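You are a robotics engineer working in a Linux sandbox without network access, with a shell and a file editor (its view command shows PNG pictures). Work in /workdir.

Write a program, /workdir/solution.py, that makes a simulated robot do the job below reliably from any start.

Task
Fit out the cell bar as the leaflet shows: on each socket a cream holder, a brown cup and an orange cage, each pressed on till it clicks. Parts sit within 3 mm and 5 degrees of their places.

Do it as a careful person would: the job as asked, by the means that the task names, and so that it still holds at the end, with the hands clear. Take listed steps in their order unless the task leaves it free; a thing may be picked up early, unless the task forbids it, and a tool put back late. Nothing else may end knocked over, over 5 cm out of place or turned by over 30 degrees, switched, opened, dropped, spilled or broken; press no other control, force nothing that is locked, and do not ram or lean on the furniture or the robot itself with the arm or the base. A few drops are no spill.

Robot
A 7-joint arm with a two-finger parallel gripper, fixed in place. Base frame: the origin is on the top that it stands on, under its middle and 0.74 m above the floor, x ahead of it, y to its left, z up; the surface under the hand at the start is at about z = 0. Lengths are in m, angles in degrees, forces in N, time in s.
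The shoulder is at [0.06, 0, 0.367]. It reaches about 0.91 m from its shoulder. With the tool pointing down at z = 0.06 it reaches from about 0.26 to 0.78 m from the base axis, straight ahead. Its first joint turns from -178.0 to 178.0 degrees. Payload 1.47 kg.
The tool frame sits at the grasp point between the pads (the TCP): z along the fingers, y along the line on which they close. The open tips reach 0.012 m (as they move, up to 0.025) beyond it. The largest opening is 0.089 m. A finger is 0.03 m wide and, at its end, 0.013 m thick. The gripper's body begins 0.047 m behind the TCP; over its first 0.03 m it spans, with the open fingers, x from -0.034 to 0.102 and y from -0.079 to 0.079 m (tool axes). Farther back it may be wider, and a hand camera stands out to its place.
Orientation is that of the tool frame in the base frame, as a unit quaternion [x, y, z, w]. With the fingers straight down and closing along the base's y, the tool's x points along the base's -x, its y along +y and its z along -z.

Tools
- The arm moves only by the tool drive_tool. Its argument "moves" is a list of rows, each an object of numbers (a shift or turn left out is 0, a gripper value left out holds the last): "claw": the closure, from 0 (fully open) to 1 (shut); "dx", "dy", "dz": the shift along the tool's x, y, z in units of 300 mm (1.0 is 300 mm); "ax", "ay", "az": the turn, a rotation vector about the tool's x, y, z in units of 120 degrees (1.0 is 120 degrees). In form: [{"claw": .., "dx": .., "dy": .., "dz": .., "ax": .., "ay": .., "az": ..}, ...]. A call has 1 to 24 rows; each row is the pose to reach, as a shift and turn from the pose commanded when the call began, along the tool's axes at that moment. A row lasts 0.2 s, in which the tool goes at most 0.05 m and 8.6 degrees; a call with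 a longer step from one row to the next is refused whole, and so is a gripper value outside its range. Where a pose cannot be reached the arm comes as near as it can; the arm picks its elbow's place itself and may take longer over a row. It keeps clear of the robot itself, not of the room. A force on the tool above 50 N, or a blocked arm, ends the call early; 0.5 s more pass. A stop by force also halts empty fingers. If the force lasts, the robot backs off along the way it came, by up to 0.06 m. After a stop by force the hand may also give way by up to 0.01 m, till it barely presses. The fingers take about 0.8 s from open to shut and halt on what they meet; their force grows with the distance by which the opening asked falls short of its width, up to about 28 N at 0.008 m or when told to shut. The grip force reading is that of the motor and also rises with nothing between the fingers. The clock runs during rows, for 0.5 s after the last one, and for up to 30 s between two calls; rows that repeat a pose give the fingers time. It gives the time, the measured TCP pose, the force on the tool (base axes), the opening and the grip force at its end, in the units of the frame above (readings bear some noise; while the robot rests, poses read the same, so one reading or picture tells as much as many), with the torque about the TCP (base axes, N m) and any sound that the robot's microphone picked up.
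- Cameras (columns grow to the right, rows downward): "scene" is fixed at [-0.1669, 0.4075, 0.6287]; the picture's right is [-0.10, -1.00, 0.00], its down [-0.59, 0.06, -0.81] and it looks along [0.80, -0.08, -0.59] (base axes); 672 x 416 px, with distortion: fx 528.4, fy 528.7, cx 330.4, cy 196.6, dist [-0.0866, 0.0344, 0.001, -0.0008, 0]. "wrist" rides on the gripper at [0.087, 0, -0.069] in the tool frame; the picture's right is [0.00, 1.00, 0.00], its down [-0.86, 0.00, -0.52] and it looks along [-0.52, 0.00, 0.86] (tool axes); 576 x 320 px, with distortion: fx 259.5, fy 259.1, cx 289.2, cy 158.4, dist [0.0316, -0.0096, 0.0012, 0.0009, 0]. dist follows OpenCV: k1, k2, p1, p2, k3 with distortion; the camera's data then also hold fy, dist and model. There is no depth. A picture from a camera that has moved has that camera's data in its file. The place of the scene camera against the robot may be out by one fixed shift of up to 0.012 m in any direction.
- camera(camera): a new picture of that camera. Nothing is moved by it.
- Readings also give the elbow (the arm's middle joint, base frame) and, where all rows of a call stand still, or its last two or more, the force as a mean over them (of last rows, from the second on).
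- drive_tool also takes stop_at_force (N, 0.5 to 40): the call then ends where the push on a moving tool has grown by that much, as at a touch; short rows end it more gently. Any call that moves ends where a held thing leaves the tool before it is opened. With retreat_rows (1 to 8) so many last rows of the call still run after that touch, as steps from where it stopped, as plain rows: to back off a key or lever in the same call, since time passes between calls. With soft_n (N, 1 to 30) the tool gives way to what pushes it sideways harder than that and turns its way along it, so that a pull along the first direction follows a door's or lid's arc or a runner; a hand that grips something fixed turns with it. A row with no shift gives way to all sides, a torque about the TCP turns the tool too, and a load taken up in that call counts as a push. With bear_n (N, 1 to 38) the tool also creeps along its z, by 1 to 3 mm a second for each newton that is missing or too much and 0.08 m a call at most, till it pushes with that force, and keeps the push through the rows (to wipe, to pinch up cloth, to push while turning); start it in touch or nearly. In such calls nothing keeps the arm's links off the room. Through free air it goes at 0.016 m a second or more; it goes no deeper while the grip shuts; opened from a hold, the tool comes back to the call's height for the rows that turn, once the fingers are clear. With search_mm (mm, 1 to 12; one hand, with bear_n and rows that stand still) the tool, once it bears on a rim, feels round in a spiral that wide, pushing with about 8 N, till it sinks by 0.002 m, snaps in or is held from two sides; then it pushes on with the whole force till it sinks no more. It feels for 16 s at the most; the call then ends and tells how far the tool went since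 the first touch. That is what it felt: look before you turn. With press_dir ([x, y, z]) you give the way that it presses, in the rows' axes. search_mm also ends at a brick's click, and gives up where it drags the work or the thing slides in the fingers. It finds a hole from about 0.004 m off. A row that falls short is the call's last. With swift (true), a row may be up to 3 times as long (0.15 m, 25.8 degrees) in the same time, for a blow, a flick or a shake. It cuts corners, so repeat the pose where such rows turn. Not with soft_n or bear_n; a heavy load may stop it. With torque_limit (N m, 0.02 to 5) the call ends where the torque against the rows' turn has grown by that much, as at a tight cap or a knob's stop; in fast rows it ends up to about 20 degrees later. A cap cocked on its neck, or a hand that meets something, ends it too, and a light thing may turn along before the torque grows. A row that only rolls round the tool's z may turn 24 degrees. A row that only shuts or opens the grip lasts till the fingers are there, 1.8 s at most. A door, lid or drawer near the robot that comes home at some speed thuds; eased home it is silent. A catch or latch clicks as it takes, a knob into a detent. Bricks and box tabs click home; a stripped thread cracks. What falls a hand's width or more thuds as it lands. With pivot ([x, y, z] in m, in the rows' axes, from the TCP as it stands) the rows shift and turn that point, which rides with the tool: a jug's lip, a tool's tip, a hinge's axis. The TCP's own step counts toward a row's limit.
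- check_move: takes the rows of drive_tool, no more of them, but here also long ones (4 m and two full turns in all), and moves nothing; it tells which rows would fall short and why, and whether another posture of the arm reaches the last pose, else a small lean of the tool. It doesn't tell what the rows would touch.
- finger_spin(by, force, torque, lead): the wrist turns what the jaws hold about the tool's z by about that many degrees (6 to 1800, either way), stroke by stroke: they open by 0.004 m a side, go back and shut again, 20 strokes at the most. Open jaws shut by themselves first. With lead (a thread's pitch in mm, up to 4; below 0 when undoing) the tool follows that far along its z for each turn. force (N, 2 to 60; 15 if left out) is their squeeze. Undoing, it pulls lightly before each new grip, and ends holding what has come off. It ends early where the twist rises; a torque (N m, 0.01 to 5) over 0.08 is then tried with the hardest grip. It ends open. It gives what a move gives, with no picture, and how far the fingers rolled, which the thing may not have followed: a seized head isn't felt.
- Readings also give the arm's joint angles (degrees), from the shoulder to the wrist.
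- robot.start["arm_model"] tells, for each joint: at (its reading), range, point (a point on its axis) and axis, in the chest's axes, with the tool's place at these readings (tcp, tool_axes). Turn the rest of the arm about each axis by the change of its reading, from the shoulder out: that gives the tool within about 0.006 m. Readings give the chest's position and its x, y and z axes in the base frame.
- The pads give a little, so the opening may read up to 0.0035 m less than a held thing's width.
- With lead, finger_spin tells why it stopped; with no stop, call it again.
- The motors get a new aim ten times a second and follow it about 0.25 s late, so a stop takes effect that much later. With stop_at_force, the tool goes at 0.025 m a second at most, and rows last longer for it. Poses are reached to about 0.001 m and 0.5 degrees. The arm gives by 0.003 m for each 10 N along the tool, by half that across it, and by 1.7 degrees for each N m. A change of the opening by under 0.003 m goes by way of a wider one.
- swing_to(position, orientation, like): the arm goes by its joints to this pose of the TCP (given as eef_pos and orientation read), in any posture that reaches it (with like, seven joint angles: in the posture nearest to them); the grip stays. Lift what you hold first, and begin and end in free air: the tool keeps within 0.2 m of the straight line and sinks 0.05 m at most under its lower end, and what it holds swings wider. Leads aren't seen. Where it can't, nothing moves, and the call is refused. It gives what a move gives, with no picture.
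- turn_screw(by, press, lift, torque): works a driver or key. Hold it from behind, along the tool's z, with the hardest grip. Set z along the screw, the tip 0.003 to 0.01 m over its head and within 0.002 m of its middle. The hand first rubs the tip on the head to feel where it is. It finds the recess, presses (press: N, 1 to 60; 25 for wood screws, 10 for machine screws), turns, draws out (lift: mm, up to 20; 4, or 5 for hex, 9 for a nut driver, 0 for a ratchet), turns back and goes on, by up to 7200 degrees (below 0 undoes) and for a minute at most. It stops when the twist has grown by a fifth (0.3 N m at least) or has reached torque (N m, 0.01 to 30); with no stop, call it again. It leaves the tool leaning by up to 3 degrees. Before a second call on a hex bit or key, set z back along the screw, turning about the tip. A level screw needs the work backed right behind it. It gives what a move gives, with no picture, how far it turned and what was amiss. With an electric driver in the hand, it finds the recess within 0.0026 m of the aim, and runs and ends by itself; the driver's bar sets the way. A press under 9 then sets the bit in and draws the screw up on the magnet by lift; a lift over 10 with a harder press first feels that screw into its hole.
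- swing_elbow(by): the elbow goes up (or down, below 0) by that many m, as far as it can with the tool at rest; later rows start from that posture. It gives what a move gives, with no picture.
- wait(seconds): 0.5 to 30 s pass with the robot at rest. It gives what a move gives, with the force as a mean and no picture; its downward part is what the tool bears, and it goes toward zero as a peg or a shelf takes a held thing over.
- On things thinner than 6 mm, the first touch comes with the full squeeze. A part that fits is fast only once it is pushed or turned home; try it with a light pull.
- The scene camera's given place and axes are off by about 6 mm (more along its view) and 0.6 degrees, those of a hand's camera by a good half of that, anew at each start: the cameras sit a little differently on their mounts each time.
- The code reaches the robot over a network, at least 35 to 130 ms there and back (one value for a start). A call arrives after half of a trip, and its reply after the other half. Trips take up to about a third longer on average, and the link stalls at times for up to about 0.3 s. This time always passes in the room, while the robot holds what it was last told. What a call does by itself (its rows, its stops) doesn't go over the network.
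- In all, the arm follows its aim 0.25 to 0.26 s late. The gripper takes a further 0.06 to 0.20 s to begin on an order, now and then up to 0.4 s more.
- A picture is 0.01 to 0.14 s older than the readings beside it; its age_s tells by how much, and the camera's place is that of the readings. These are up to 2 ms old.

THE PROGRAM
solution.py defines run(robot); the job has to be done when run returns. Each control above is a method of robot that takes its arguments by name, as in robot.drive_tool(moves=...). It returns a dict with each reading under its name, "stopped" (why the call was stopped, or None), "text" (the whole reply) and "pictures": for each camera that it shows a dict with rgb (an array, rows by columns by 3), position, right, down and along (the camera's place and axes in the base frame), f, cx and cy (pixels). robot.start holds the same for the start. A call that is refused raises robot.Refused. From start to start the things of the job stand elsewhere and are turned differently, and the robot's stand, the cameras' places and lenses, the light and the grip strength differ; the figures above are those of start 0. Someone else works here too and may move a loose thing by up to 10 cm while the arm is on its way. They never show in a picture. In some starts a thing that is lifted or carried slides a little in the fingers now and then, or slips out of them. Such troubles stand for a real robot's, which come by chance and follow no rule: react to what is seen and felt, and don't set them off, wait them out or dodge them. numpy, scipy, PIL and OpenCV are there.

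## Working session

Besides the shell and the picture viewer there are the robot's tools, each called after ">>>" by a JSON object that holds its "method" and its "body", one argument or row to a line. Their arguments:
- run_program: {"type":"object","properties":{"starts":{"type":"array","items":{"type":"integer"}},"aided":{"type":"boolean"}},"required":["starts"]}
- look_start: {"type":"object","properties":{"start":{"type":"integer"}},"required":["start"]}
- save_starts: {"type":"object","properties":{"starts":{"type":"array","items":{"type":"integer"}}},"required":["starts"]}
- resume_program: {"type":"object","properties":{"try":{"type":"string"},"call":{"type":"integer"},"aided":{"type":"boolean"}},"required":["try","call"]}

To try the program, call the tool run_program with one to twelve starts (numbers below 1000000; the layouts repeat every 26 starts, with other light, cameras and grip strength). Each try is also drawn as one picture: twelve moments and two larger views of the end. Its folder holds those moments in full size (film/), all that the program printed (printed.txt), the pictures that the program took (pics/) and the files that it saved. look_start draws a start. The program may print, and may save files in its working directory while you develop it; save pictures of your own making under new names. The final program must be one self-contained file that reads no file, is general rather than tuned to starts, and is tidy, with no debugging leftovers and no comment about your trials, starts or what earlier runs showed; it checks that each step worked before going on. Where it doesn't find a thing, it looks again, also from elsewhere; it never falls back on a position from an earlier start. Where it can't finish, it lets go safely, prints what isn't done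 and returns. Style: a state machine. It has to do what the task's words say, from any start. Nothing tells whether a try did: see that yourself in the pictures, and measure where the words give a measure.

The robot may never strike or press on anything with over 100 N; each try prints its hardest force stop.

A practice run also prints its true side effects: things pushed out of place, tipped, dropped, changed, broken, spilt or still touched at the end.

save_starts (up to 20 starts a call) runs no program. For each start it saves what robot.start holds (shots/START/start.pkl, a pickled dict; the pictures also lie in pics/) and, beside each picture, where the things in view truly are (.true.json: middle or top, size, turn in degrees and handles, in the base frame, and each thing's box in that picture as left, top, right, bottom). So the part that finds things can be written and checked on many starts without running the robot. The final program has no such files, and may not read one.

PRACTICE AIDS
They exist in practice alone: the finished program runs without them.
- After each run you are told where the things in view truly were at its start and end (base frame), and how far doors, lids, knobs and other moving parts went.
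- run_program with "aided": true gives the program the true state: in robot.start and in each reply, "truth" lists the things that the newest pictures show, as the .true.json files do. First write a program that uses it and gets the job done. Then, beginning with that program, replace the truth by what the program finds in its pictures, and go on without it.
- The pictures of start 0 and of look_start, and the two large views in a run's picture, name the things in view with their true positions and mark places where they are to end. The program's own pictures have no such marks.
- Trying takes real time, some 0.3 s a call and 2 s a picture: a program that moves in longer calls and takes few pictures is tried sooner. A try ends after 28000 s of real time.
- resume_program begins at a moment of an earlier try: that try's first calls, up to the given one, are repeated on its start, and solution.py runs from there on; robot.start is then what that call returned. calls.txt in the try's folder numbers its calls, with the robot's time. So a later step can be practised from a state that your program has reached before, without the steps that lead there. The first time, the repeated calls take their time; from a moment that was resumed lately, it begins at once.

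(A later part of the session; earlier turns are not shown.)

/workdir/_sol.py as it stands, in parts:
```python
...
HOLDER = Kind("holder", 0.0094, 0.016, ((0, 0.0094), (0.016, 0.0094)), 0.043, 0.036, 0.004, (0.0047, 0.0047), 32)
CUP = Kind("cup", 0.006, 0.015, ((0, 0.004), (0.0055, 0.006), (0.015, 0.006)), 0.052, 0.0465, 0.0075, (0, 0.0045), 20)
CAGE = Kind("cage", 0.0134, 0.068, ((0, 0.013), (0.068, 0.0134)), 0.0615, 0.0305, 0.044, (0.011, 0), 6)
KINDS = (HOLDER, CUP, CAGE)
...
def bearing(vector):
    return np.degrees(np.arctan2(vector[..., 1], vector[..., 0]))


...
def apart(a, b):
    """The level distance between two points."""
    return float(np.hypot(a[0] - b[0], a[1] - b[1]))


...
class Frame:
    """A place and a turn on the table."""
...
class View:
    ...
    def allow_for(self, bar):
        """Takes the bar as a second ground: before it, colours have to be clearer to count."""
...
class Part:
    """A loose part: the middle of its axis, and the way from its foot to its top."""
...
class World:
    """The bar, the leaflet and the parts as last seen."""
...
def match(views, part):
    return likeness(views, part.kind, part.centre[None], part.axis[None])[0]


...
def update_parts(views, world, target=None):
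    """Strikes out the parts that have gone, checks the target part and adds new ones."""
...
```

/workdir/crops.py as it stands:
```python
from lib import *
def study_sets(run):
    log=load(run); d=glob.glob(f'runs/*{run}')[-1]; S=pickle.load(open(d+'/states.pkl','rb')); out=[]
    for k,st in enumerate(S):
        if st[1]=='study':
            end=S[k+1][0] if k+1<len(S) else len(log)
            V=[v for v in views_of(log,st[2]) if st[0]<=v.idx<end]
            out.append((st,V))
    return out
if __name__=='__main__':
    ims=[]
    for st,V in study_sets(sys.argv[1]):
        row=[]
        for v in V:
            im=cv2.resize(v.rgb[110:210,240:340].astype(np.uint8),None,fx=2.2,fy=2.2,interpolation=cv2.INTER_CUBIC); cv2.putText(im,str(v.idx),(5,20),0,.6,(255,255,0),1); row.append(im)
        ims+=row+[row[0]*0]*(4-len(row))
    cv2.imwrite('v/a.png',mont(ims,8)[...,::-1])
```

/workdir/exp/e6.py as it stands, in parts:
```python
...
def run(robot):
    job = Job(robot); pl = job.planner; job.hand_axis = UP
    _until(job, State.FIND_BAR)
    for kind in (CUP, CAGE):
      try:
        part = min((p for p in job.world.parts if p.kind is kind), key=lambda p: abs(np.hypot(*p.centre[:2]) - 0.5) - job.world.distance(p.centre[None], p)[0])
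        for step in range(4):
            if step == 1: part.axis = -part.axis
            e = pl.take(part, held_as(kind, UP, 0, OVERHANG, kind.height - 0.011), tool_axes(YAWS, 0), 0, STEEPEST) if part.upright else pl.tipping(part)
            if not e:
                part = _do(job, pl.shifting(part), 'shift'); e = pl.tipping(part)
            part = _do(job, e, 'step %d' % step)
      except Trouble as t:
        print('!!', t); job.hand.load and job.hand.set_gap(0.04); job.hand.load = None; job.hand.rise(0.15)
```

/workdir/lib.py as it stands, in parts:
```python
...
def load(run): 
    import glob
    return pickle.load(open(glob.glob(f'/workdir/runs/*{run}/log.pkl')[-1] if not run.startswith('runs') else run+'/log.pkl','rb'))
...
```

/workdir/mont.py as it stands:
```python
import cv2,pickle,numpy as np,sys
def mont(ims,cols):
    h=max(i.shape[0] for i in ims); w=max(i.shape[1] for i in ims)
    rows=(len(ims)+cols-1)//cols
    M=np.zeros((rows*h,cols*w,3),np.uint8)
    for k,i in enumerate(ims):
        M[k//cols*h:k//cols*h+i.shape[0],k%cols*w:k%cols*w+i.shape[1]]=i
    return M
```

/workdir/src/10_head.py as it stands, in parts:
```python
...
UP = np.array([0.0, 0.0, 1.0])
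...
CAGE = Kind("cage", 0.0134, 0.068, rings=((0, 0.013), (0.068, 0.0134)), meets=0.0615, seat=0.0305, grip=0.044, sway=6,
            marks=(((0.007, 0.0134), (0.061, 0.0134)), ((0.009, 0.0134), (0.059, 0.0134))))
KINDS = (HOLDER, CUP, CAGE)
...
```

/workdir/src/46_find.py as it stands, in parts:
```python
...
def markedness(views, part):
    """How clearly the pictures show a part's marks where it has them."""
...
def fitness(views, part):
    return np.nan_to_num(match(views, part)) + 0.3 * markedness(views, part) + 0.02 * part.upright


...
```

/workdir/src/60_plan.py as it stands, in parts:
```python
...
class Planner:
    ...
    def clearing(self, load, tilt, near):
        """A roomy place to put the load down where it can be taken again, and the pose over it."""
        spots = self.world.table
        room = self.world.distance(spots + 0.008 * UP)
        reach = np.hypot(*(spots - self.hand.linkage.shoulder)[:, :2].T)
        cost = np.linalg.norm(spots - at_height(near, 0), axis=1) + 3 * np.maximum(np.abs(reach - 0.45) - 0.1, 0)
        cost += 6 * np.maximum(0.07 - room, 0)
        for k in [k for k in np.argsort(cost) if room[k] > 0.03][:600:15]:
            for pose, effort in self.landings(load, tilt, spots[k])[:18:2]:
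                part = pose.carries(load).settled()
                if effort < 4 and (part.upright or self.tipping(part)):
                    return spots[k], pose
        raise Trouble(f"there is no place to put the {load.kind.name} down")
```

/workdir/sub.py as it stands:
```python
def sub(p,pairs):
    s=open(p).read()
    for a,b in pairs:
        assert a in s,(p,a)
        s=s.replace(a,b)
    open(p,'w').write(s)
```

```bash
cd /workdir; sed -i 's/v.rgb\[110:210,240:340\].astype(np.uint8),None,fx=2.2,fy=2.2/v.rgb[95:225,225:355].astype(np.uint8),None,fx=1.7,fy=1.7/' crops.py; python crops.py 014_start16; cat runs/014_start16/dbg.txt; python - <<'E'
from lib import *
L=load('014_start16')
for i in (52,78,108,133):
    r=L[i][2]; print(i,[ t for t in r['truth'] if 'cage' in t['name'] and t['centre'][0]>.47 and t['centre'][1]<-.1])
E
```

```text
#1 find_bar  #3 survey [ 0.0009  0.0007  0.0031 -0.0004  0.0001 -0.0057] Frame(origin=array([ 0.33991255, -0.07593015,  0.        ]), angle=np.float64(-0.05178359158130526)) [5, 4, 5] ['cage(0.593,-0.053,0.034 down?)', 'cage(0.457,0.054,0.034 down?)', 'cage(0.432,-0.153,0.034 down?)', 'cage(0.371,-0.201,0.034 down?)', 'cage(0.261,0.037,0.034 down?)'] #19 approach  #22 take #27 carry !! there is no place to put the cup down
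#29 approach +cup(0.524,-0.093,0.007 up?) #31 take #35 carry  #37 put_down #41 let_go  #43 study +cage(0.482,-0.192,0.013 ly101) +cup(0.096,-0.150,0.007 up?) -cage(0.491,-0.185,0.013 ly-80?) 
!! step 0 put cage(0.491,-0.185,0.013 ly-80?) seen cage(0.482,-0.192,0.013 ly101) true cage(0.482,-0.191,0.013 ly-79) 53
#53 approach  #56 take #61 carry  #64 put_down #67 let_go  #69 study +cage(0.522,-0.206,0.034 down) -cage(0.520,-0.207,0.034 up?) 
!! step 1 put cage(0.520,-0.207,0.034 up?) seen cage(0.522,-0.206,0.034 down) true cage(0.522,-0.205,0.034 up) 79
#79 approach  #82 take #87 carry  #93 put_down #97 let_go  #99 study +cage(0.498,-0.231,0.013 ly39) -cage(0.500,-0.225,0.013 ly40?) 
!! step 2 put cage(0.500,-0.225,0.013 ly40?) seen cage(0.498,-0.231,0.013 ly39) true cage(0.499,-0.230,0.013 ly40) 109
#109 approach  #112 take #116 carry  #118 put_down #122 let_go  #124 study +cage(0.527,-0.199,0.034 down) -cage(0.530,-0.196,0.034 up?) 
!! step 3 put cage(0.530,-0.196,0.034 up?) seen cage(0.527,-0.199,0.034 down) true cage(0.526,-0.198,0.034 up) 134
52 [{'name': 'queen cage', 'centre': [0.482, -0.191, 0.014], 'size': [0.027, 0.027, 0.068], 'yaw': 11.0, 'tilt': 90, 'foot_top_z': [-0.006, 0.033]}]
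78 [{'name': 'queen cage', 'centre': [0.522, -0.205, 0.034], 'size': [0.027, 0.027, 0.068], 'yaw': 85.0, 'tilt': 0, 'foot_top_z': [0.0, 0.068]}]
108 [{'name': 'queen cage', 'centre': [0.499, -0.23, 0.014], 'size': [0.027, 0.027, 0.068], 'yaw': -50.0, 'tilt': 90, 'foot_top_z': [0.0, 0.027]}]
133 [{'name': 'queen cage', 'centre': [0.526, -0.198, 0.034], 'size': [0.027, 0.027, 0.068], 'yaw': -149.0, 'tilt': 0, 'foot_top_z': [0.0, 0.068]}]
```

View /workdir/v/a.png

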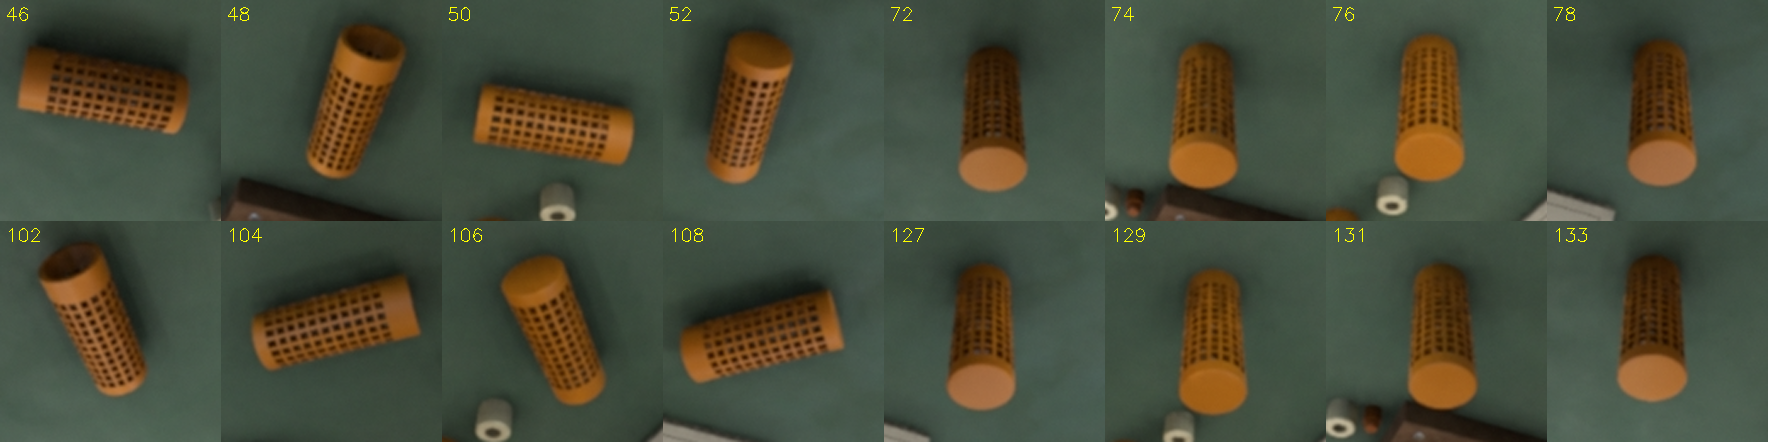

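```bash
cd /workdir; python - <<'E'
from sub import sub
sub('src/10_head.py',[("marks=(((0.007, 0.0134), (0.061, 0.0134)), ((0.009, 0.0134), (0.059, 0.0134))))","marks=(((0, 0.0122), (0, 0.008)), ((0.007, 0.0134), (0.013, 0.0134)), ((0.009, 0.0134), (0.015, 0.0134))))")])
sub('src/46_find.py',[("+ 0.02 * part.upright","+ 0.03 * part.upright")])
sub('src/60_plan.py',[("effort < 4","effort < 7")])
sub('exp/e6.py',[("        for step in range(4):\n","        part.axis = UP\n        for step in range(4):\n")])
E
cat src/*.py exp/e6.py exp/rec.py > solution.py; python -c "import solution"
```

```text
(no output)
```

>>> {"method": "run_program", "body": {
  "starts": [7],
  "aided": true
}}

```text
start 7: the program ran to its end; ended at 422 s after 247 calls; force stops 0; side effects: none; picture: runs/015_start7/film.png
truly, at the start (base frame, m): cup holder middle [0.629, 0.089, 0.008], turned -30.0 degrees; cell cup middle [0.431, -0.054, 0.008], turned -35.0 degrees; queen cage middle [0.445, 0.17, 0.034], turned -166.0 degrees; cup holder middle [0.595, 0.215, 0.008], turned -54.0 degrees; cell cup middle [0.669, 0.092, 0.008], turned -100.0 degrees; queen cage middle [0.372, -0.01, 0.034], turned -177.0 degrees; cup holder middle [0.477, 0.228, 0.008], turned -175.0 degrees; cell cup middle [0.589, 0.169, 0.008], turned 86.0 degrees; queen cage middle [0.473, -0.028, 0.034], turned -122.0 degrees; cup holder middle [0.175, 0.252, 0.008], turned 149.0 degrees; cell cup middle [0.304, 0.205, 0.008], turned -118.0 degrees; queen cage middle [0.565, -0.079, 0.034], turned -105.0 degrees; cup holder middle [0.535, 0.154, 0.008], turned -173.0 degrees; cell cup middle [0.16, 0.036, 0.008], turned 10.0 degrees; queen cage middle [0.358, -0.063, 0.034],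 turned 159.0 degrees; cell bar leaflet middle [0.442, -0.266, 0.133], turned -166.0 degrees
truly, at the end (base frame, m): cup holder middle [0.629, 0.089, 0.008], turned -30.0 degrees; cell cup middle [0.37, 0.177, 0.008], turned -67.0 degrees; queen cage middle [0.445, 0.17, 0.034], turned -166.0 degrees; cup holder middle [0.595, 0.215, 0.008], turned -54.0 degrees; cell cup middle [0.669, 0.092, 0.008], turned -100.0 degrees; queen cage middle [0.372, -0.01, 0.034], turned -177.0 degrees; cup holder middle [0.477, 0.228, 0.008], turned -175.0 degrees; cell cup middle [0.589, 0.169, 0.008], turned 86.0 degrees; queen cage middle [0.63, -0.022, 0.034], turned -26.0 degrees; cup holder middle [0.175, 0.252, 0.008], turned 149.0 degrees; cell cup middle [0.304, 0.205, 0.008], turned -118.0 degrees; queen cage middle [0.565, -0.079, 0.034], turned -105.0 degrees; cup holder middle [0.535, 0.154, 0.008], turned -173.0 degrees; cell cup middle [0.16, 0.036, 0.008], turned 10.0 degrees; queen cage middle [0.358, -0.063, 0.034], turned 159.0 degrees; cell bar leaflet middle [0.442, -0.266, 0.133], turned -166.0 degrees
!! step 0 put cup(0.369,0.185,0.006 ly80?) seen cup(0.370,0.189,0.006 ly81) true cup(0.370,0.189,0.006 ly81) 45
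!! step 1 put cup(0.369,0.174,0.007 up?) seen cup(0.370,0.179,0.007 down) true cup(0.370,0.179,0.007 down) 70
!! step 2 put cup(0.369,0.186,0.006 ly-100?) seen cup(0.363,0.189,0.006 ly-104) true cup(0.363,0.189,0.006 ly-102) 96
!! step 3 put cup(0.369,0.173,0.007 up?) seen cup(0.369,0.177,0.007 up) true cup(0.370,0.177,0.007 up) 122
!! step 0 put cage(0.519,-0.015,0.013 ly50?) seen cage(0.507,-0.012,0.013 ly50) true cage(0.507,-0.011,0.013 ly50) 147
!! step 1 put cage(0.480,-0.044,0.034 up?) seen cage(0.482,-0.042,0.034 down) true cage(0.483,-0.042,0.034 down) 173
!! step 2 put cage(0.630,0.004,0.013 ly-100?) seen cage(0.601,0.016,0.013 ly-99) true cage(0.601,0.017,0.013 ly-99) 200
!! shift put cage(0.630,0.005,0.013 ly-100?) seen cage(0.637,0.004,0.013 ly-100) true cage(0.637,0.004,0.013 ly-100) 223
!! step 3 put cage(0.629,-0.025,0.034 up?) seen cage(0.629,-0.022,0.034 up) true cage(0.630,-0.022,0.034 up) 248
real 304 s cpu 53 s
```

```bash
cd /workdir; cat > t15.py <<'E'
from crops import *
import _sol
LAB={'012_start0':[(CAGE,(.467,.158),-20)],
'013_start21':[(HOLDER,(.172,.385),30),(HOLDER,(.177,.384),'d'),(HOLDER,(.164,.388),-45),(HOLDER,(.166,.39),'u'),(CUP,(.073,.416),40),(CAGE,(.102,.343),139),(CAGE,(.1,.343),140)],
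'014_start16':[(CAGE,(.482,-.191),101),(CAGE,(.522,-.205),'u'),(CAGE,(.499,-.23),40),(CAGE,(.526,-.198),'u')],
'015_start7':[(CUP,(.37,.189),81),(CUP,(.37,.179),'d'),(CUP,(.363,.189),-102),(CUP,(.37,.177),'u'),(CAGE,(.507,-.011),50),(CAGE,(.483,-.042),'d'),(CAGE,(.601,.017),-99),(CAGE,(.637,.004),-100),(CAGE,(.63,-.022),'u')]}
def world_of(st):
    w=World(); w.bar=Frame(*st[3]); w.leaflet=st[4] and Frame(*st[4]); w.leaflet_doubt=.008; w.fitted=list(st[5])
    w.parts=[Part(KINDS[k],c,a,d,s) for k,c,a,d,s,t in st[6]]; return w
if __name__=='__main__':
  F=_sol.fitness; rec=[]
  def fit(views,part):
    f=F(views,part); rec.append((part,f,match(views,part),markedness(views,part),crispness(views,part) if 'crispness' in globals() else 0)); return f
  _sol.fitness=fit
  for run,labs in LAB.items():
    for (st,V),(kind,c,ax) in zip(study_sets(run),labs):
        if len(sys.argv)>1 and kind.name not in sys.argv[1:]: continue
        w=world_of(st); w.parts=[p for p in w.parts if apart(p.centre,c)>.04]
        for v in V: v.allow_for(w.bar)
        rec.clear(); old=list(w.parts); t=time.time(); update_parts(V,w)
        nm=lambda p:'u' if p.upright else 'd' if not p.lying else '%.0f'%bearing(p.axis)
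        R=sorted([r for r in rec if apart(r[0].centre,c)<.03],key=lambda r:-r[1])
        print(run[:3],kind.name,ax,'|',' | '.join('%s %.2f (%.2f %.2f %.2f)'%(nm(r[0]),*r[1:]) for r in R),'extra',[(p.kind.name,p.centre.round(3)) for p in w.parts if p not in old and apart(p.centre,c)>.01],'%.1fs'%(time.time()-t))
E
python t15.py
```

```text
012 cage -20 | -21 1.01 (0.92 0.29 0.00) | 160 0.92 (0.94 -0.08 0.00) extra [('cup', array([0.25 , 0.291, 0.006]))] 1.7s
013 holder 30 | 30 1.08 (0.96 0.39 0.00) | -150 0.99 (0.95 0.12 0.00) | u 0.92 (0.90 -0.02 0.00) | d 0.87 (0.89 -0.06 0.00) extra [] 1.5s
013 holder d | d 1.18 (0.99 0.65 0.00) | u 1.11 (0.99 0.30 0.00) | -63 0.89 (0.88 0.03 0.00) | 117 0.89 (0.88 0.02 0.00) extra [] 1.1s
013 holder -45 | -45 1.06 (0.97 0.31 0.00) | 135 0.99 (0.96 0.09 0.00) | u 0.83 (0.81 -0.02 0.00) | d 0.79 (0.81 -0.07 0.00) extra [] 1.4s
013 holder u | u 1.21 (0.99 0.64 0.00) | d 1.05 (0.99 0.21 0.00) | -64 0.91 (0.90 0.04 0.00) | 116 0.90 (0.90 0.03 0.00) extra [] 1.3s
013 cup 40 | 40 1.14 (0.97 0.55 0.00) | -148 0.82 (0.80 0.07 0.00) | d 0.81 (0.81 0.00 0.00) | u 0.63 (0.58 0.07 0.00) extra [] 0.9s
013 cage 139 | 140 1.03 (0.94 0.30 0.00) | -41 0.94 (0.96 -0.06 0.00) extra [] 1.2s
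013 cage 140 | 140 1.08 (0.97 0.34 0.00) | -40 0.95 (0.97 -0.06 0.00) extra [] 1.5s
014 cage 101 | 101 0.99 (0.90 0.30 0.00) | -79 0.90 (0.90 -0.01 0.00) extra [('cup', array([ 0.096, -0.15 ,  0.008]))] 2.8s
014 cage u | u 1.00 (0.96 0.01 0.00) | d 0.94 (0.95 -0.04 0.00) extra [] 2.0s
014 cage 40 | 39 0.98 (0.90 0.29 0.00) | -141 0.89 (0.90 -0.04 0.00) extra [] 1.6s
014 cage u | u 0.99 (0.95 0.04 0.00) | d 0.91 (0.93 -0.04 0.00) extra [] 1.9s
015 cup 81 | 81 1.12 (0.95 0.57 0.00) | -86 0.90 (0.83 0.27 0.00) | d 0.79 (0.79 0.00 0.00) | u 0.70 (0.66 0.02 0.00) extra [] 1.6s
015 cup d | d 0.93 (0.93 0.00 0.00) | -115 0.89 (0.73 0.54 0.00) | 67 0.88 (0.77 0.37 0.00) | u 0.72 (0.70 -0.02 0.00) extra [] 1.9s
015 cup -102 | -104 1.16 (0.96 0.67 0.00) | 63 0.84 (0.76 0.25 0.00) | d 0.80 (0.80 0.00 0.00) | u 0.69 (0.65 0.04 0.00) extra [] 1.7s
015 cup u | u 1.20 (0.98 0.63 0.00) | 153 0.58 (0.56 0.08 0.00) extra [] 2.0s
015 cage 50 | 50 0.96 (0.86 0.31 0.00) | -130 0.86 (0.87 -0.03 0.00) extra [] 2.0s
015 cage d | d 1.10 (0.95 0.51 0.00) | u 0.98 (0.96 -0.04 0.00) extra [] 1.4s
015 cage -99 | -99 1.02 (0.93 0.30 0.00) | 81 0.92 (0.93 -0.02 0.00) extra [] 1.9s
015 cage -100 | -100 1.04 (0.93 0.34 0.00) | 80 0.89 (0.92 -0.10 0.00) extra [] 2.2s
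015 cage u | u 0.99 (0.96 0.01 0.00) | d 0.95 (0.96 -0.03 0.00) extra [] 1.8s
```

```bash
cd /workdir && ls && wc -l src/*.py
```

```text
S0.npy
_sol.py
ba0.py
ba1.py
cal.pkl
cal0.npy
calls.py
crops.py
exp
layouts.pkl
lib.py
mont.py
pics
runs
shots
show.py
show2.py
solution.py
src
src_v1
start0
sub.py
summ.py
t1.py
t10.py
t11.py
t12.py
t13.py
t14.py
t15.py
t2.py
t3.py
t4.py
t5.py
t6.py
t7.py
t8.py
t9.py
v
vis0.py
   98 src/10_head.py
  183 src/20_view.py
   89 src/30_arm.py
  111 src/40_world.py
   88 src/45_edges.py
  178 src/46_find.py
  179 src/50_hand.py
  175 src/60_plan.py
  312 src/70_job.py
 1413 total
```

```bash
cd /workdir && cat src/10_head.py src/20_view.py src/30_arm.py src/40_world.py
```

```text
"""Fits out a queen cell bar: five holders, then five cups, then five cages.

Lengths are in metres and angles in degrees, in the robot's base frame.
"""
from dataclasses import dataclass, field
from enum import Enum, auto
from itertools import chain

import cv2
import numpy as np
from scipy.optimize import least_squares
from scipy.spatial.transform import Rotation

UP = np.array([0.0, 0.0, 1.0])


class Trouble(Exception):
    """A step did not work out."""


@dataclass(frozen=True)
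class Kind:
    """A sort of part: a body of revolution that stands on its foot."""
    name: str
    radius: float
    height: float
    rings: tuple      # (height, radius) of the circles that span its outline
    meets: float      # height of its foot where it first meets what it goes on
    seat: float       # height of its foot when it is home
    grip: float       # height of the fingertips over its foot
    sway: float       # from this lean it still falls back onto its foot
    marks: tuple      # pairs of a brighter and a darker circle that tell its foot from its top


HOLDER = Kind("holder", 0.0094, 0.016, rings=((0, 0.0094), (0.016, 0.0094)), meets=0.043, seat=0.036, grip=0.004, sway=32,
              marks=(((0, 0.0066), (0, 0.005)), ((0.016, 0.0053), (0.016, 0.0037))))
CUP = Kind("cup", 0.006, 0.015, rings=((0, 0.0032), (0.0055, 0.006), (0.015, 0.006)), meets=0.052, seat=0.0465, grip=0.0075,
           sway=20, marks=(((0.015, 0.0054), (0.015, 0.0035)),))
CAGE = Kind("cage", 0.0134, 0.068, rings=((0, 0.013), (0.068, 0.0134)), meets=0.0615, seat=0.0305, grip=0.044, sway=6,
            marks=(((0, 0.0122), (0, 0.008)), ((0.007, 0.0134), (0.013, 0.0134)), ((0.009, 0.0134), (0.015, 0.0134))))
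KINDS = (HOLDER, CUP, CAGE)

SOCKETS = 0.05 * np.arange(-2, 3)            # their places along the bar
SOCKET_RINGS = ((0.028, 0.0135), (0.0305, 0.0135), (0.036, 0.010), (0.043, 0.005))
BOARD = (0.17, 0.035, 0.016)                 # half length, half width, top
STRIP = (0.144, 0.014, 0.028)
CLAMPS = (0.166, 0.014, 0.034)
LEAFLET = (0.21, 0.195, 0.265)               # half width, depth, top
LEAFLET_LEAN = np.radians(30)
PLATE = ((-0.14, -0.131, 0.07), (0.141, 0.215, 0.106))       # the plate that the robot stands on
POSTS = (((0, 0, 0), 0.112, 0.07), ((0.06, 0, 0.27), 0.052, 0.17), ((0.06, 0, 0.1), 0.065, 0.02),
         ((-0.10, 0.17, 0.5), 0.04, 0.4))    # middle, radius and half height of the round things by it
FENCE = (0.52, 0.3)                          # this far along the bar begin other people's things, at most so high
FULL_GAP = 0.089


def heading(angle):
    """The level unit vector at this angle from the base's x."""
    a = np.radians(angle)
    return np.stack([np.cos(a), np.sin(a), np.zeros_like(a)], -1)


def bearing(vector):
    return np.degrees(np.arctan2(vector[..., 1], vector[..., 0]))


def wrap(angle):
    return (angle + 180) % 360 - 180


def unit(vectors):
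    return vectors / (np.linalg.norm(vectors, axis=-1, keepdims=True) + 1e-12)


def at_height(point, z):
    return np.array([point[0], point[1], z], float)


def apart(a, b):
    """The level distance between two points."""
    return float(np.hypot(a[0] - b[0], a[1] - b[1]))


@dataclass
class Frame:
    """A place and a turn on the table."""
    origin: np.ndarray
    angle: float

    @property
    def axes(self):
        return np.array([heading(self.angle), heading(self.angle + 90), UP])

    def to_base(self, points):
        return np.asarray(points, float) @ self.axes + self.origin

    def to_local(self, points):
        return (np.asarray(points, float) - self.origin) @ self.axes.T


# ---------------------------------------------------------------- pictures

def ramp(values, zero, one):
    return np.clip((values - zero) / (one - zero), 0, 1)


class View:
    """A picture with its camera. Colours are log ratios against the green table."""

    def __init__(self, picture, mount=None):
        self.rgb = np.asarray(picture["rgb"], np.float32)
        self.focal = np.array([picture["f"], picture.get("fy", picture["f"])], float)
        self.centre = np.array([picture["cx"], picture["cy"]], float)
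        self.lens = np.array(picture.get("dist", np.zeros(5)), float)
        self.given_eye = np.array(picture["position"], float)
        u, _, vt = np.linalg.svd([picture["right"], picture["down"], picture["along"]])
        self.given_axes = u @ vt
        self.remount(np.zeros(6) if mount is None else mount)

        logs = np.log(cv2.GaussianBlur(self.rgb, (0, 0), 0.6) + 4)
        red, blue = logs[..., 0] - logs[..., 1], logs[..., 2] - logs[..., 1]
        green = (red + blue < -0.2) & (red < 0) & (blue < 0) & (self.rgb[..., 1] > 30)
        if green.sum() < 500:
            green[:] = True
        self.red = red - np.median(red[green])
        self.blue = blue - np.median(blue[green])
        self.light = logs[..., 1] - np.median(logs[..., 1][green])
        self.table = (self.red < 0.12) & (self.red + self.blue < 0.16) & (self.blue > -0.2)
        self.covered = np.zeros(self.rgb.shape[:2], np.uint8)
        self.bar = None
        self.plain = self.table
        self.tints = {HOLDER: ramp(self.red, 0.08, 0.16) * ramp(self.red, 0.42, 0.34) * ramp(self.light, -1.3, -0.9),
                      CUP: ramp(self.red, 0.15, 0.4),
                      CAGE: ramp(self.red, 0.25, 0.5) * ramp(self.blue, -0.1, -0.3)}

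    def shape(self, points, margin):
        """The pixels that a convex thing fills."""
        mask = np.zeros_like(self.covered)
        points = points.reshape(-1, 3)
        points = points[(points - self.eye) @ self.axes[2] > 0.01]
        if len(points):
            hull = cv2.convexHull(self.project(points).round().astype(np.int32))
            cv2.polylines(cv2.fillConvexPoly(mask, hull, 1), [hull], True, 1, 2 * margin)
        return mask

    def cover(self, points, margin):
        """Marks the picture as hidden behind a convex thing."""
        self.covered |= self.shape(points, margin)

    def allow_for(self, bar):
        """Takes the bar as a second ground: before it, colours have to be clearer to count."""
        self.bar = bar
        ground = np.any([self.shape(bar.to_base(box_skin((-x, -y, 0), (x, y, top), 0.03)), 2) for x, y, top in (BOARD, CLAMPS)], axis=0)
        ruddy = ramp(self.red - 0.5 * self.blue, 0.6, 0.72)
        cream = ramp(self.red, 0.33, 0.29) * ramp(self.blue, 0.13, 0.08) * ramp(self.blue, -0.3, -0.2)
        for kind, clear in ((HOLDER, cream), (CUP, ruddy), (CAGE, ruddy)):
            self.tints[kind] = self.tints[kind] * np.where(ground, clear, 1).astype(np.float32)
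        self.plain = self.table | ground

    def in_the_open(self):
        """The pixels that are neither hidden nor part of some large thing."""
        size = int(0.09 * self.focal[0] / self.eye[2])
        shown = self.covered == 0
        return shown & (cv2.blur((shown & ~self.plain).astype(np.float32), (size, size)) < 0.45)

    def behind_bar(self, points):
        hidden = np.zeros(points.shape[:-1], bool)
        if self.bar:
            local, eye = self.bar.to_local(points), self.bar.to_local(self.eye)
            for x, y, top in (BOARD, CLAMPS[:2] + STRIP[2:]):
                share = (top - local[..., 2:]) / np.maximum(eye[2] - local[..., 2:], 1e-3)
                hidden |= (share[..., 0] > 0.01) & np.all(np.abs(local + share * (eye - local))[..., :2] < (x, y), axis=-1)
        return hidden

    def remount(self, mount):
        """Corrects the camera's pose by a shift and a turn along its own axes."""
        self.eye = self.given_eye + mount[:3] @ self.given_axes
        self.axes = Rotation.from_rotvec(mount[3:]).as_matrix() @ self.given_axes

    def project(self, points):
        local = (np.asarray(points) - self.eye) @ self.axes.T
        depth = np.maximum(local[..., 2], 1e-4)
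        x, y = np.clip(local[..., 0] / depth, -1.7, 1.7), np.clip(local[..., 1] / depth, -1.7, 1.7)
        k1, k2, p1, p2, k3 = self.lens
        r2 = x * x + y * y
        gain = 1 + r2 * (k1 + r2 * (k2 + r2 * k3))
        bent = np.stack([x * gain + 2 * p1 * x * y + p2 * (r2 + 2 * x * x),
                         y * gain + 2 * p2 * x * y + p1 * (r2 + 2 * y * y)], -1)
        return bent * self.focal + self.centre

    def onto_plane(self, pixels, z):
        """The points at height z that these pixels show."""
        matrix = np.array([[self.focal[0], 0, self.centre[0]], [0, self.focal[1], self.centre[1]], [0, 0, 1]])
        flat = cv2.undistortPoints(np.asarray(pixels, float).reshape(-1, 1, 2), matrix, self.lens)[:, 0]
        rays = np.c_[flat, np.ones(len(flat))] @ self.axes
        return self.eye + rays * ((z - self.eye[2]) / np.minimum(rays[:, 2], -1e-3))[:, None]

    def pick(self, image, pixels, order=cv2.INTER_LINEAR):
        """The image's values at these pixels; nan where they are hidden or outside."""
        grid = pixels.astype(np.float32).reshape(-1, pixels.shape[-2], 2)
        values = cv2.remap(np.asarray(image, np.float32), grid, None, order, borderMode=cv2.BORDER_REPLICATE)
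        hidden = cv2.remap(self.covered, grid, None, cv2.INTER_NEAREST, borderValue=1)
        return np.where(hidden, np.nan, values).reshape(pixels.shape[:-1])

    def sample(self, image, points):
        return np.where(self.behind_bar(points), np.nan, self.pick(image, self.project(points)))

    def wood(self):
        return (self.red > 0.27) & (self.blue > -0.42)

    def paper(self):
        return ((self.red > 0.12) & (self.red < 0.36) & (np.abs(self.blue) < 0.13)) * ramp(self.light, -0.7, 0.1)


def plane_grid(frame, half_x, half_y, step, z):
    x = step * np.arange(-round(half_x / step), round(half_x / step) + 1)
    y = step * np.arange(-round(half_y / step), round(half_y / step) + 1)
    return frame.to_base(np.stack(np.broadcast_arrays(x[None, :], y[:, None], z), -1))


def best_fit(grid, patches, angles):
    """Lays a pattern on maps of a grid; gives the best (score, Frame).

    Each patch is (map, weight, rectangles), a rectangle being (x0, x1, y0, y1).
    """
    step = np.linalg.norm(grid[0, 1] - grid[0, 0])
    grid_angle = bearing(grid[0, 1] - grid[0, 0])
    reach = max(np.hypot(max(-r[0], r[1]), max(-r[2], r[3])) for _, _, rs in patches for r in rs)
    span = plane_grid(Frame(np.zeros(3), 0.0), reach, reach, step, 0.0)
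    best = (-np.inf, None)
    for angle in angles:
        x, y, _ = np.moveaxis(Frame(np.zeros(3), angle - grid_angle).to_local(span), -1, 0)
        score = 0
        for values, weight, rectangles in patches:
            kernel = np.any([(x >= a) & (x <= b) & (y >= c) & (y <= d) for a, b, c, d in rectangles], axis=0)
            score = score + weight * cv2.filter2D(np.nan_to_num(values).astype(np.float32), -1,
                                                  kernel / kernel.sum(), borderType=cv2.BORDER_CONSTANT)
        peak = np.unravel_index(np.argmax(score), score.shape)
        if score[peak] > best[0]:
            best = (float(score[peak]), Frame(at_height(grid[peak], 0), float(angle)))
    return best


def spot_bar(view):
    """The bar's rough place: a long brown board with table all round it."""
    grid = plane_grid(Frame(np.array([0.2, 0.0, 0.0]), 0.0), 0.7, 0.85, 0.005, BOARD[2])
    wood, table = view.sample(view.wood(), grid), view.sample(view.table, grid)
    length, width, _ = BOARD
    body = [(-length, length, -width, width)]
    around = [(-length, length, width + 0.02, width + 0.04), (-length, length, -width - 0.04, -width - 0.02)]
    ends = [(length + 0.005, length + 0.035, -width, width), (-length - 0.035, -length - 0.005, -width, width)]
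    score, frame = best_fit(grid, [(wood, 0.55, body), (table, 0.3, around), (table, 0.15, ends)],
                            np.arange(0, 180, 3))
    return frame if score > 0.72 else None


def spot_leaflet(views, around, reach, angles):
    """The leaflet's foot: a straight edge with table before it and paper behind (+y)."""
    grid = plane_grid(around, reach, reach, 0.005, 0.0)
    table = np.max([np.nan_to_num(v.sample(v.table, grid)) for v in views], axis=0)
    paper = np.max([np.nan_to_num(v.sample(v.paper(), grid)) for v in views], axis=0) * (1 - table)
    half = LEAFLET[0]
    sides = [(half, half + 0.04, 0, 0.025), (-half - 0.04, -half, 0, 0.025)]
    patches = [(paper, 0.55, [(-half, half, 0, 0.04)]), (table, 0.35, [(-half, half, -0.03, 0)]), (table, 0.1, sides)]
    _, frame = best_fit(grid, patches, angles)
    score, frame = best_fit(grid, patches, frame.angle + np.arange(-3, 4))
    return frame if score > 0.5 else None


def find_sockets(view, rough):
    """The bar's place to a few millimetres: five dark discs on a pale strip."""
    grid = plane_grid(rough, 0.23, 0.09, 0.002, STRIP[2])
    light = np.clip(view.sample(view.light, grid), -0.6, 0.4)
    table = view.sample(view.table, grid)
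    discs = [(x - 0.01, x + 0.01, -0.01, 0.01) for x in SOCKETS]
    between = [(x + 0.017, x + 0.033, -0.012, 0.012) for x in np.r_[SOCKETS[0] - 0.05, SOCKETS]]
    flanks = [(-0.14, 0.14, 0.018, 0.028), (-0.14, 0.14, -0.028, -0.018)]
    board = [(-BOARD[0], BOARD[0], -0.025, 0.025)]
    patches = [(light, 1, between), (light, -0.6, discs), (light, -0.4, flanks), (table, -1, board)]
    score, frame = best_fit(grid, patches, rough.angle + np.arange(-6, 6.1, 0.75))
    return frame if score > 0.3 else None


# ---------------------------------------------------------------- the arm's shape and reach

def tool_axes(yaw, tilt):
    """Fingers down, the camera towards `yaw`, leaning by `tilt` (above 0 the camera is on top)."""
    yaw, tilt = np.broadcast_arrays(np.asarray(yaw, float), np.radians(tilt))
    out, sin, cos = heading(yaw), np.sin(tilt)[..., None], np.cos(tilt)[..., None]
    return np.stack([out * cos + UP * sin, heading(yaw - 90), out * sin - UP * cos], -1)


def tip_reach(gap):
    """How far the fingertips stand beyond the TCP at this opening."""
    return np.sqrt(0.055 ** 2 - (gap / 2 - 0.009) ** 2) - 0.0305


def box_skin(low, high, step):
    ticks = [np.linspace(a, b, max(2, int(np.ceil((b - a) / step)) + 1)) for a, b in zip(low, high)]
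    points = np.stack(np.meshgrid(*ticks, indexing="ij"), -1).reshape(-1, 3)
    return points[np.any(np.isclose(points, low) | np.isclose(points, high), axis=1)]


def finger_points(gap):
    """Points on the two fingers, in the tool's frame."""
    points = []
    for back in (0, 0.008, 0.018, 0.028, 0.038, 0.048, 0.06):
        thick, wide = min(0.013 + 0.52 * max(back - 0.018, 0), 0.035), 0.0155 if back < 0.04 else 0.02
        points += [(x, side * (gap / 2 + y), tip_reach(gap) - back) for side in (-1, 1)
                   for x in np.linspace(-wide, wide, 5) for y in np.linspace(0, thick, 3)]
    return np.array(points)


PALM = np.vstack([box_skin((-0.036, -0.055, -0.22), (0.036, 0.055, -0.047), 0.022),    # housing
                  box_skin((-0.012, -0.085, -0.10), (0.012, 0.085, -0.047), 0.018),    # knuckles
                  box_skin((-0.062, -0.02, -0.14), (-0.036, 0.02, -0.09), 0.02),       # box at the back
                  box_skin((0.068, -0.017, -0.105), (0.108, 0.017, -0.058), 0.014)])   # camera


class Linkage:
    """The arm's joints, worked on many postures at once."""

    def __init__(self, start):
        model, chest = start["arm_model"], np.array(start["chest position"])
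        self.given = np.radians(model["at"])
        self.limits = np.radians(np.array(model["range"]) + [3, -3])
        self.points = np.array(model["point"]) + chest
        self.axes = np.array(model["axis"]) / np.linalg.norm(model["axis"], axis=1, keepdims=True)
        self.tcp = np.array(model["tcp"]) + chest
        self.tool = np.array(model["tool_axes"]).T
        self.shoulder = self.points[1]

    def forward(self, joints):
        """TCP, tool axes, joint points and joint axes for postures in radians."""
        turn, shift = np.tile(np.eye(3), (len(joints), 1, 1)), np.zeros((len(joints), 3))
        points, axes = [], []
        for point, axis, angle in zip(self.points, self.axes, (joints - self.given).T):
            points.append(turn @ point + shift)
            axes.append(turn @ axis)
            turn = turn @ Rotation.from_rotvec(angle[:, None] * axis).as_matrix()
            shift = points[-1] - turn @ point
        return turn @ self.tcp + shift, turn @ self.tool, np.stack(points, 1), np.stack(axes, 1)

    def solve(self, positions, axes, seeds=None):
        """Elbow-up postures for tool poses, and which poses are in reach."""
        if seeds is None:
            around = bearing(positions - 0.25 * axes[:, :, 2] - self.shoulder)
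            seeds = np.tile([0.0, 25, 0, 115, 0, 40, 0], (len(positions), 1))
            seeds[:, 0], seeds[:, 6] = around, wrap(around - bearing(axes[:, :, 1]) - 90)
            seeds = np.radians(seeds)
        joints = np.clip(seeds, *self.limits.T)
        straight = np.array([0, 0, 4e-5, 0, 2e-6, 0, 0])
        for _ in range(30):
            tcp, tool, points, hinges = self.forward(joints)
            miss = np.c_[positions - tcp, 0.2 * Rotation.from_matrix(axes @ tool.transpose(0, 2, 1)).as_rotvec()]
            slopes = np.concatenate([np.cross(hinges, tcp[:, None] - points), 0.2 * hinges], axis=2)
            normal = slopes @ slopes.transpose(0, 2, 1) + np.diag(straight + 1e-4)
            step = np.linalg.solve(normal, slopes @ miss[..., None] - (straight * joints)[..., None])[..., 0]
            step /= np.maximum(1, np.abs(step).max(axis=1, keepdims=True) / 0.35)
            joints = np.clip(joints + step, *self.limits.T)
            if np.abs(step).max() < 1e-3:
                break
        span = np.linalg.norm(points[:, 5] - self.shoulder, axis=1)
        return joints, (np.linalg.norm(miss, axis=1) < 0.001) & (span < 0.642) & (span > 0.145)

    def forearm(self, joints):
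        """Centres of the balls that cover the wrist and the forearm."""
        _, _, points, _ = self.forward(joints)
        share = np.linspace(0, 1, 6)[None, :, None]
        return np.concatenate([points[:, 6:7], points[:, 5:6] * (1 - share) + points[:, 3:4] * share], axis=1)


# ---------------------------------------------------------------- what stands on the table

@dataclass(eq=False)
class Part:
    """A loose part: the middle of its axis, and the way from its foot to its top."""
    kind: Kind
    centre: np.ndarray
    axis: np.ndarray = field(default_factory=UP.copy)
    doubtful: bool = True         # it has to be studied before it is taken
    studied: bool = False         # it has been looked at closely from all sides

    @property
    def upright(self):
        return self.axis[2] > 0.9

    @property
    def lying(self):
        return abs(self.axis[2]) < 0.5

    def outline(self, count=16, rings=None):
        """Points round its rings, one row a ring."""
        across = unit(np.cross(self.axis, [0.6, 0.8, 0] if abs(self.axis[2]) > 0.7 else UP))
        ring = heading(np.arange(count) * 360 / count)[:, :2] @ [across, np.cross(self.axis, across)]
        return np.array([self.centre + (h - self.kind.height / 2) * self.axis + r * ring for h, r in rings or self.kind.rings])

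    def flipped(self):
        return Part(self.kind, self.centre, -self.axis)

    def settled(self):
        """How it comes to rest when it is let go at the table."""
        if abs(self.axis[2]) > 0.8:
            return Part(self.kind, at_height(self.centre, self.kind.height / 2), UP * np.sign(self.axis[2]))
        return Part(self.kind, at_height(self.centre, self.kind.radius), unit(at_height(self.axis, 0)))


def rod_distance(points, centre, axis, radius, half_length):
    offset = points - centre
    along = offset @ axis
    across = np.sqrt(np.maximum(np.einsum("...i,...i", offset, offset) - along ** 2, 0))
    return np.maximum(across - radius, np.abs(along) - half_length)


def box_distance(points, low, high):
    outside = np.maximum(np.asarray(low) - points, points - np.asarray(high))
    return np.maximum(np.maximum(outside[..., 0], outside[..., 1]), outside[..., 2])


class World:
    """The bar, the leaflet and the parts as last seen."""

    def __init__(self):
        self.bar = None
        self.leaflet = None
        self.leaflet_doubt = 0.03
        self.parts = []
        self.table = np.zeros((0, 3))         # places that are known to be on the table
        self.fitted = [0] * len(SOCKETS)      # how many parts each socket carries

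    def socket(self, index):
        return self.bar.to_base([SOCKETS[index], 0, 0])

    def along_bar(self):
        """The bearing of the bar's end that points away from the robot."""
        return self.bar.angle + 180 * (abs(wrap(self.bar.angle - bearing(self.bar.origin))) > 90)

    def fixed_distance(self, points):
        """From the robot's stand, its posts, the leaflet and the rest of the room."""
        gaps = [box_distance(points, *PLATE)] + [rod_distance(points, middle, UP, *size) for middle, *size in POSTS]
        if self.bar:
            gaps.append(np.maximum(FENCE[0] - np.abs(self.bar.to_local(points)[..., 0]), points[..., 2] - FENCE[1]))
        if self.leaflet:
            x, y, z = np.moveaxis(self.leaflet.to_local(points), -1, 0)
            face = z * np.sin(LEAFLET_LEAN) - y * np.cos(LEAFLET_LEAN)
            gaps.append(np.max([face, np.abs(x) - LEAFLET[0] - 0.035, y - LEAFLET[1], z - LEAFLET[2]], axis=0)
                        - self.leaflet_doubt)
        return np.min(gaps, axis=0)

    def bar_distance(self, points):
        """From the board, the strip and its clamps."""
        local = self.bar.to_local(points)
        boxes = [box_distance(local, (-x, -y, -1), (x, y, top)) for x, y, top in (BOARD, STRIP)]
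        return np.min(boxes + [box_distance(np.abs(local), (STRIP[0] - 0.012, -1, -1), CLAMPS)], axis=0)

    def stack(self, index):
        """The radius and the top of what stands on a socket."""
        kind = KINDS[self.fitted[index] - 1]
        if not self.fitted[index]:
            return 0.011, SOCKET_RINGS[-1][0]
        return max(kind.radius, 0.011), kind.seat + kind.height

    def floor(self, points):
        """The height of what lies under these points."""
        local = np.abs(self.bar.to_local(points))
        return np.max([top * np.all(local[..., :2] < (x, y), axis=-1) for x, y, top in (BOARD, CLAMPS[:2] + STRIP[2:])], axis=0)

    def distance(self, points, skip=None):
        """From everything but the table; `skip` is a part or a socket's index to leave out."""
        gaps = self.fixed_distance(points)
        low = points[..., 2] < 0.14
        points, near = points[low], gaps[low]
        rods = [(p.centre, p.axis, p.kind.radius, p.kind.height / 2) for p in self.parts if p is not skip]
        if self.bar:
            near = np.minimum(near, self.bar_distance(points))
            rods += [(self.socket(k), UP, *self.stack(k)) for k in range(len(SOCKETS)) if k != skip]
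        for centre, axis, radius, half_length in rods if len(points) else ():
            if np.all(centre[:2] > points[:, :2].min(0) - 0.06) and np.all(centre[:2] < points[:, :2].max(0) + 0.06):
                near = np.minimum(near, rod_distance(points, centre, axis, radius, half_length))
        gaps[low] = near
        return gaps
```

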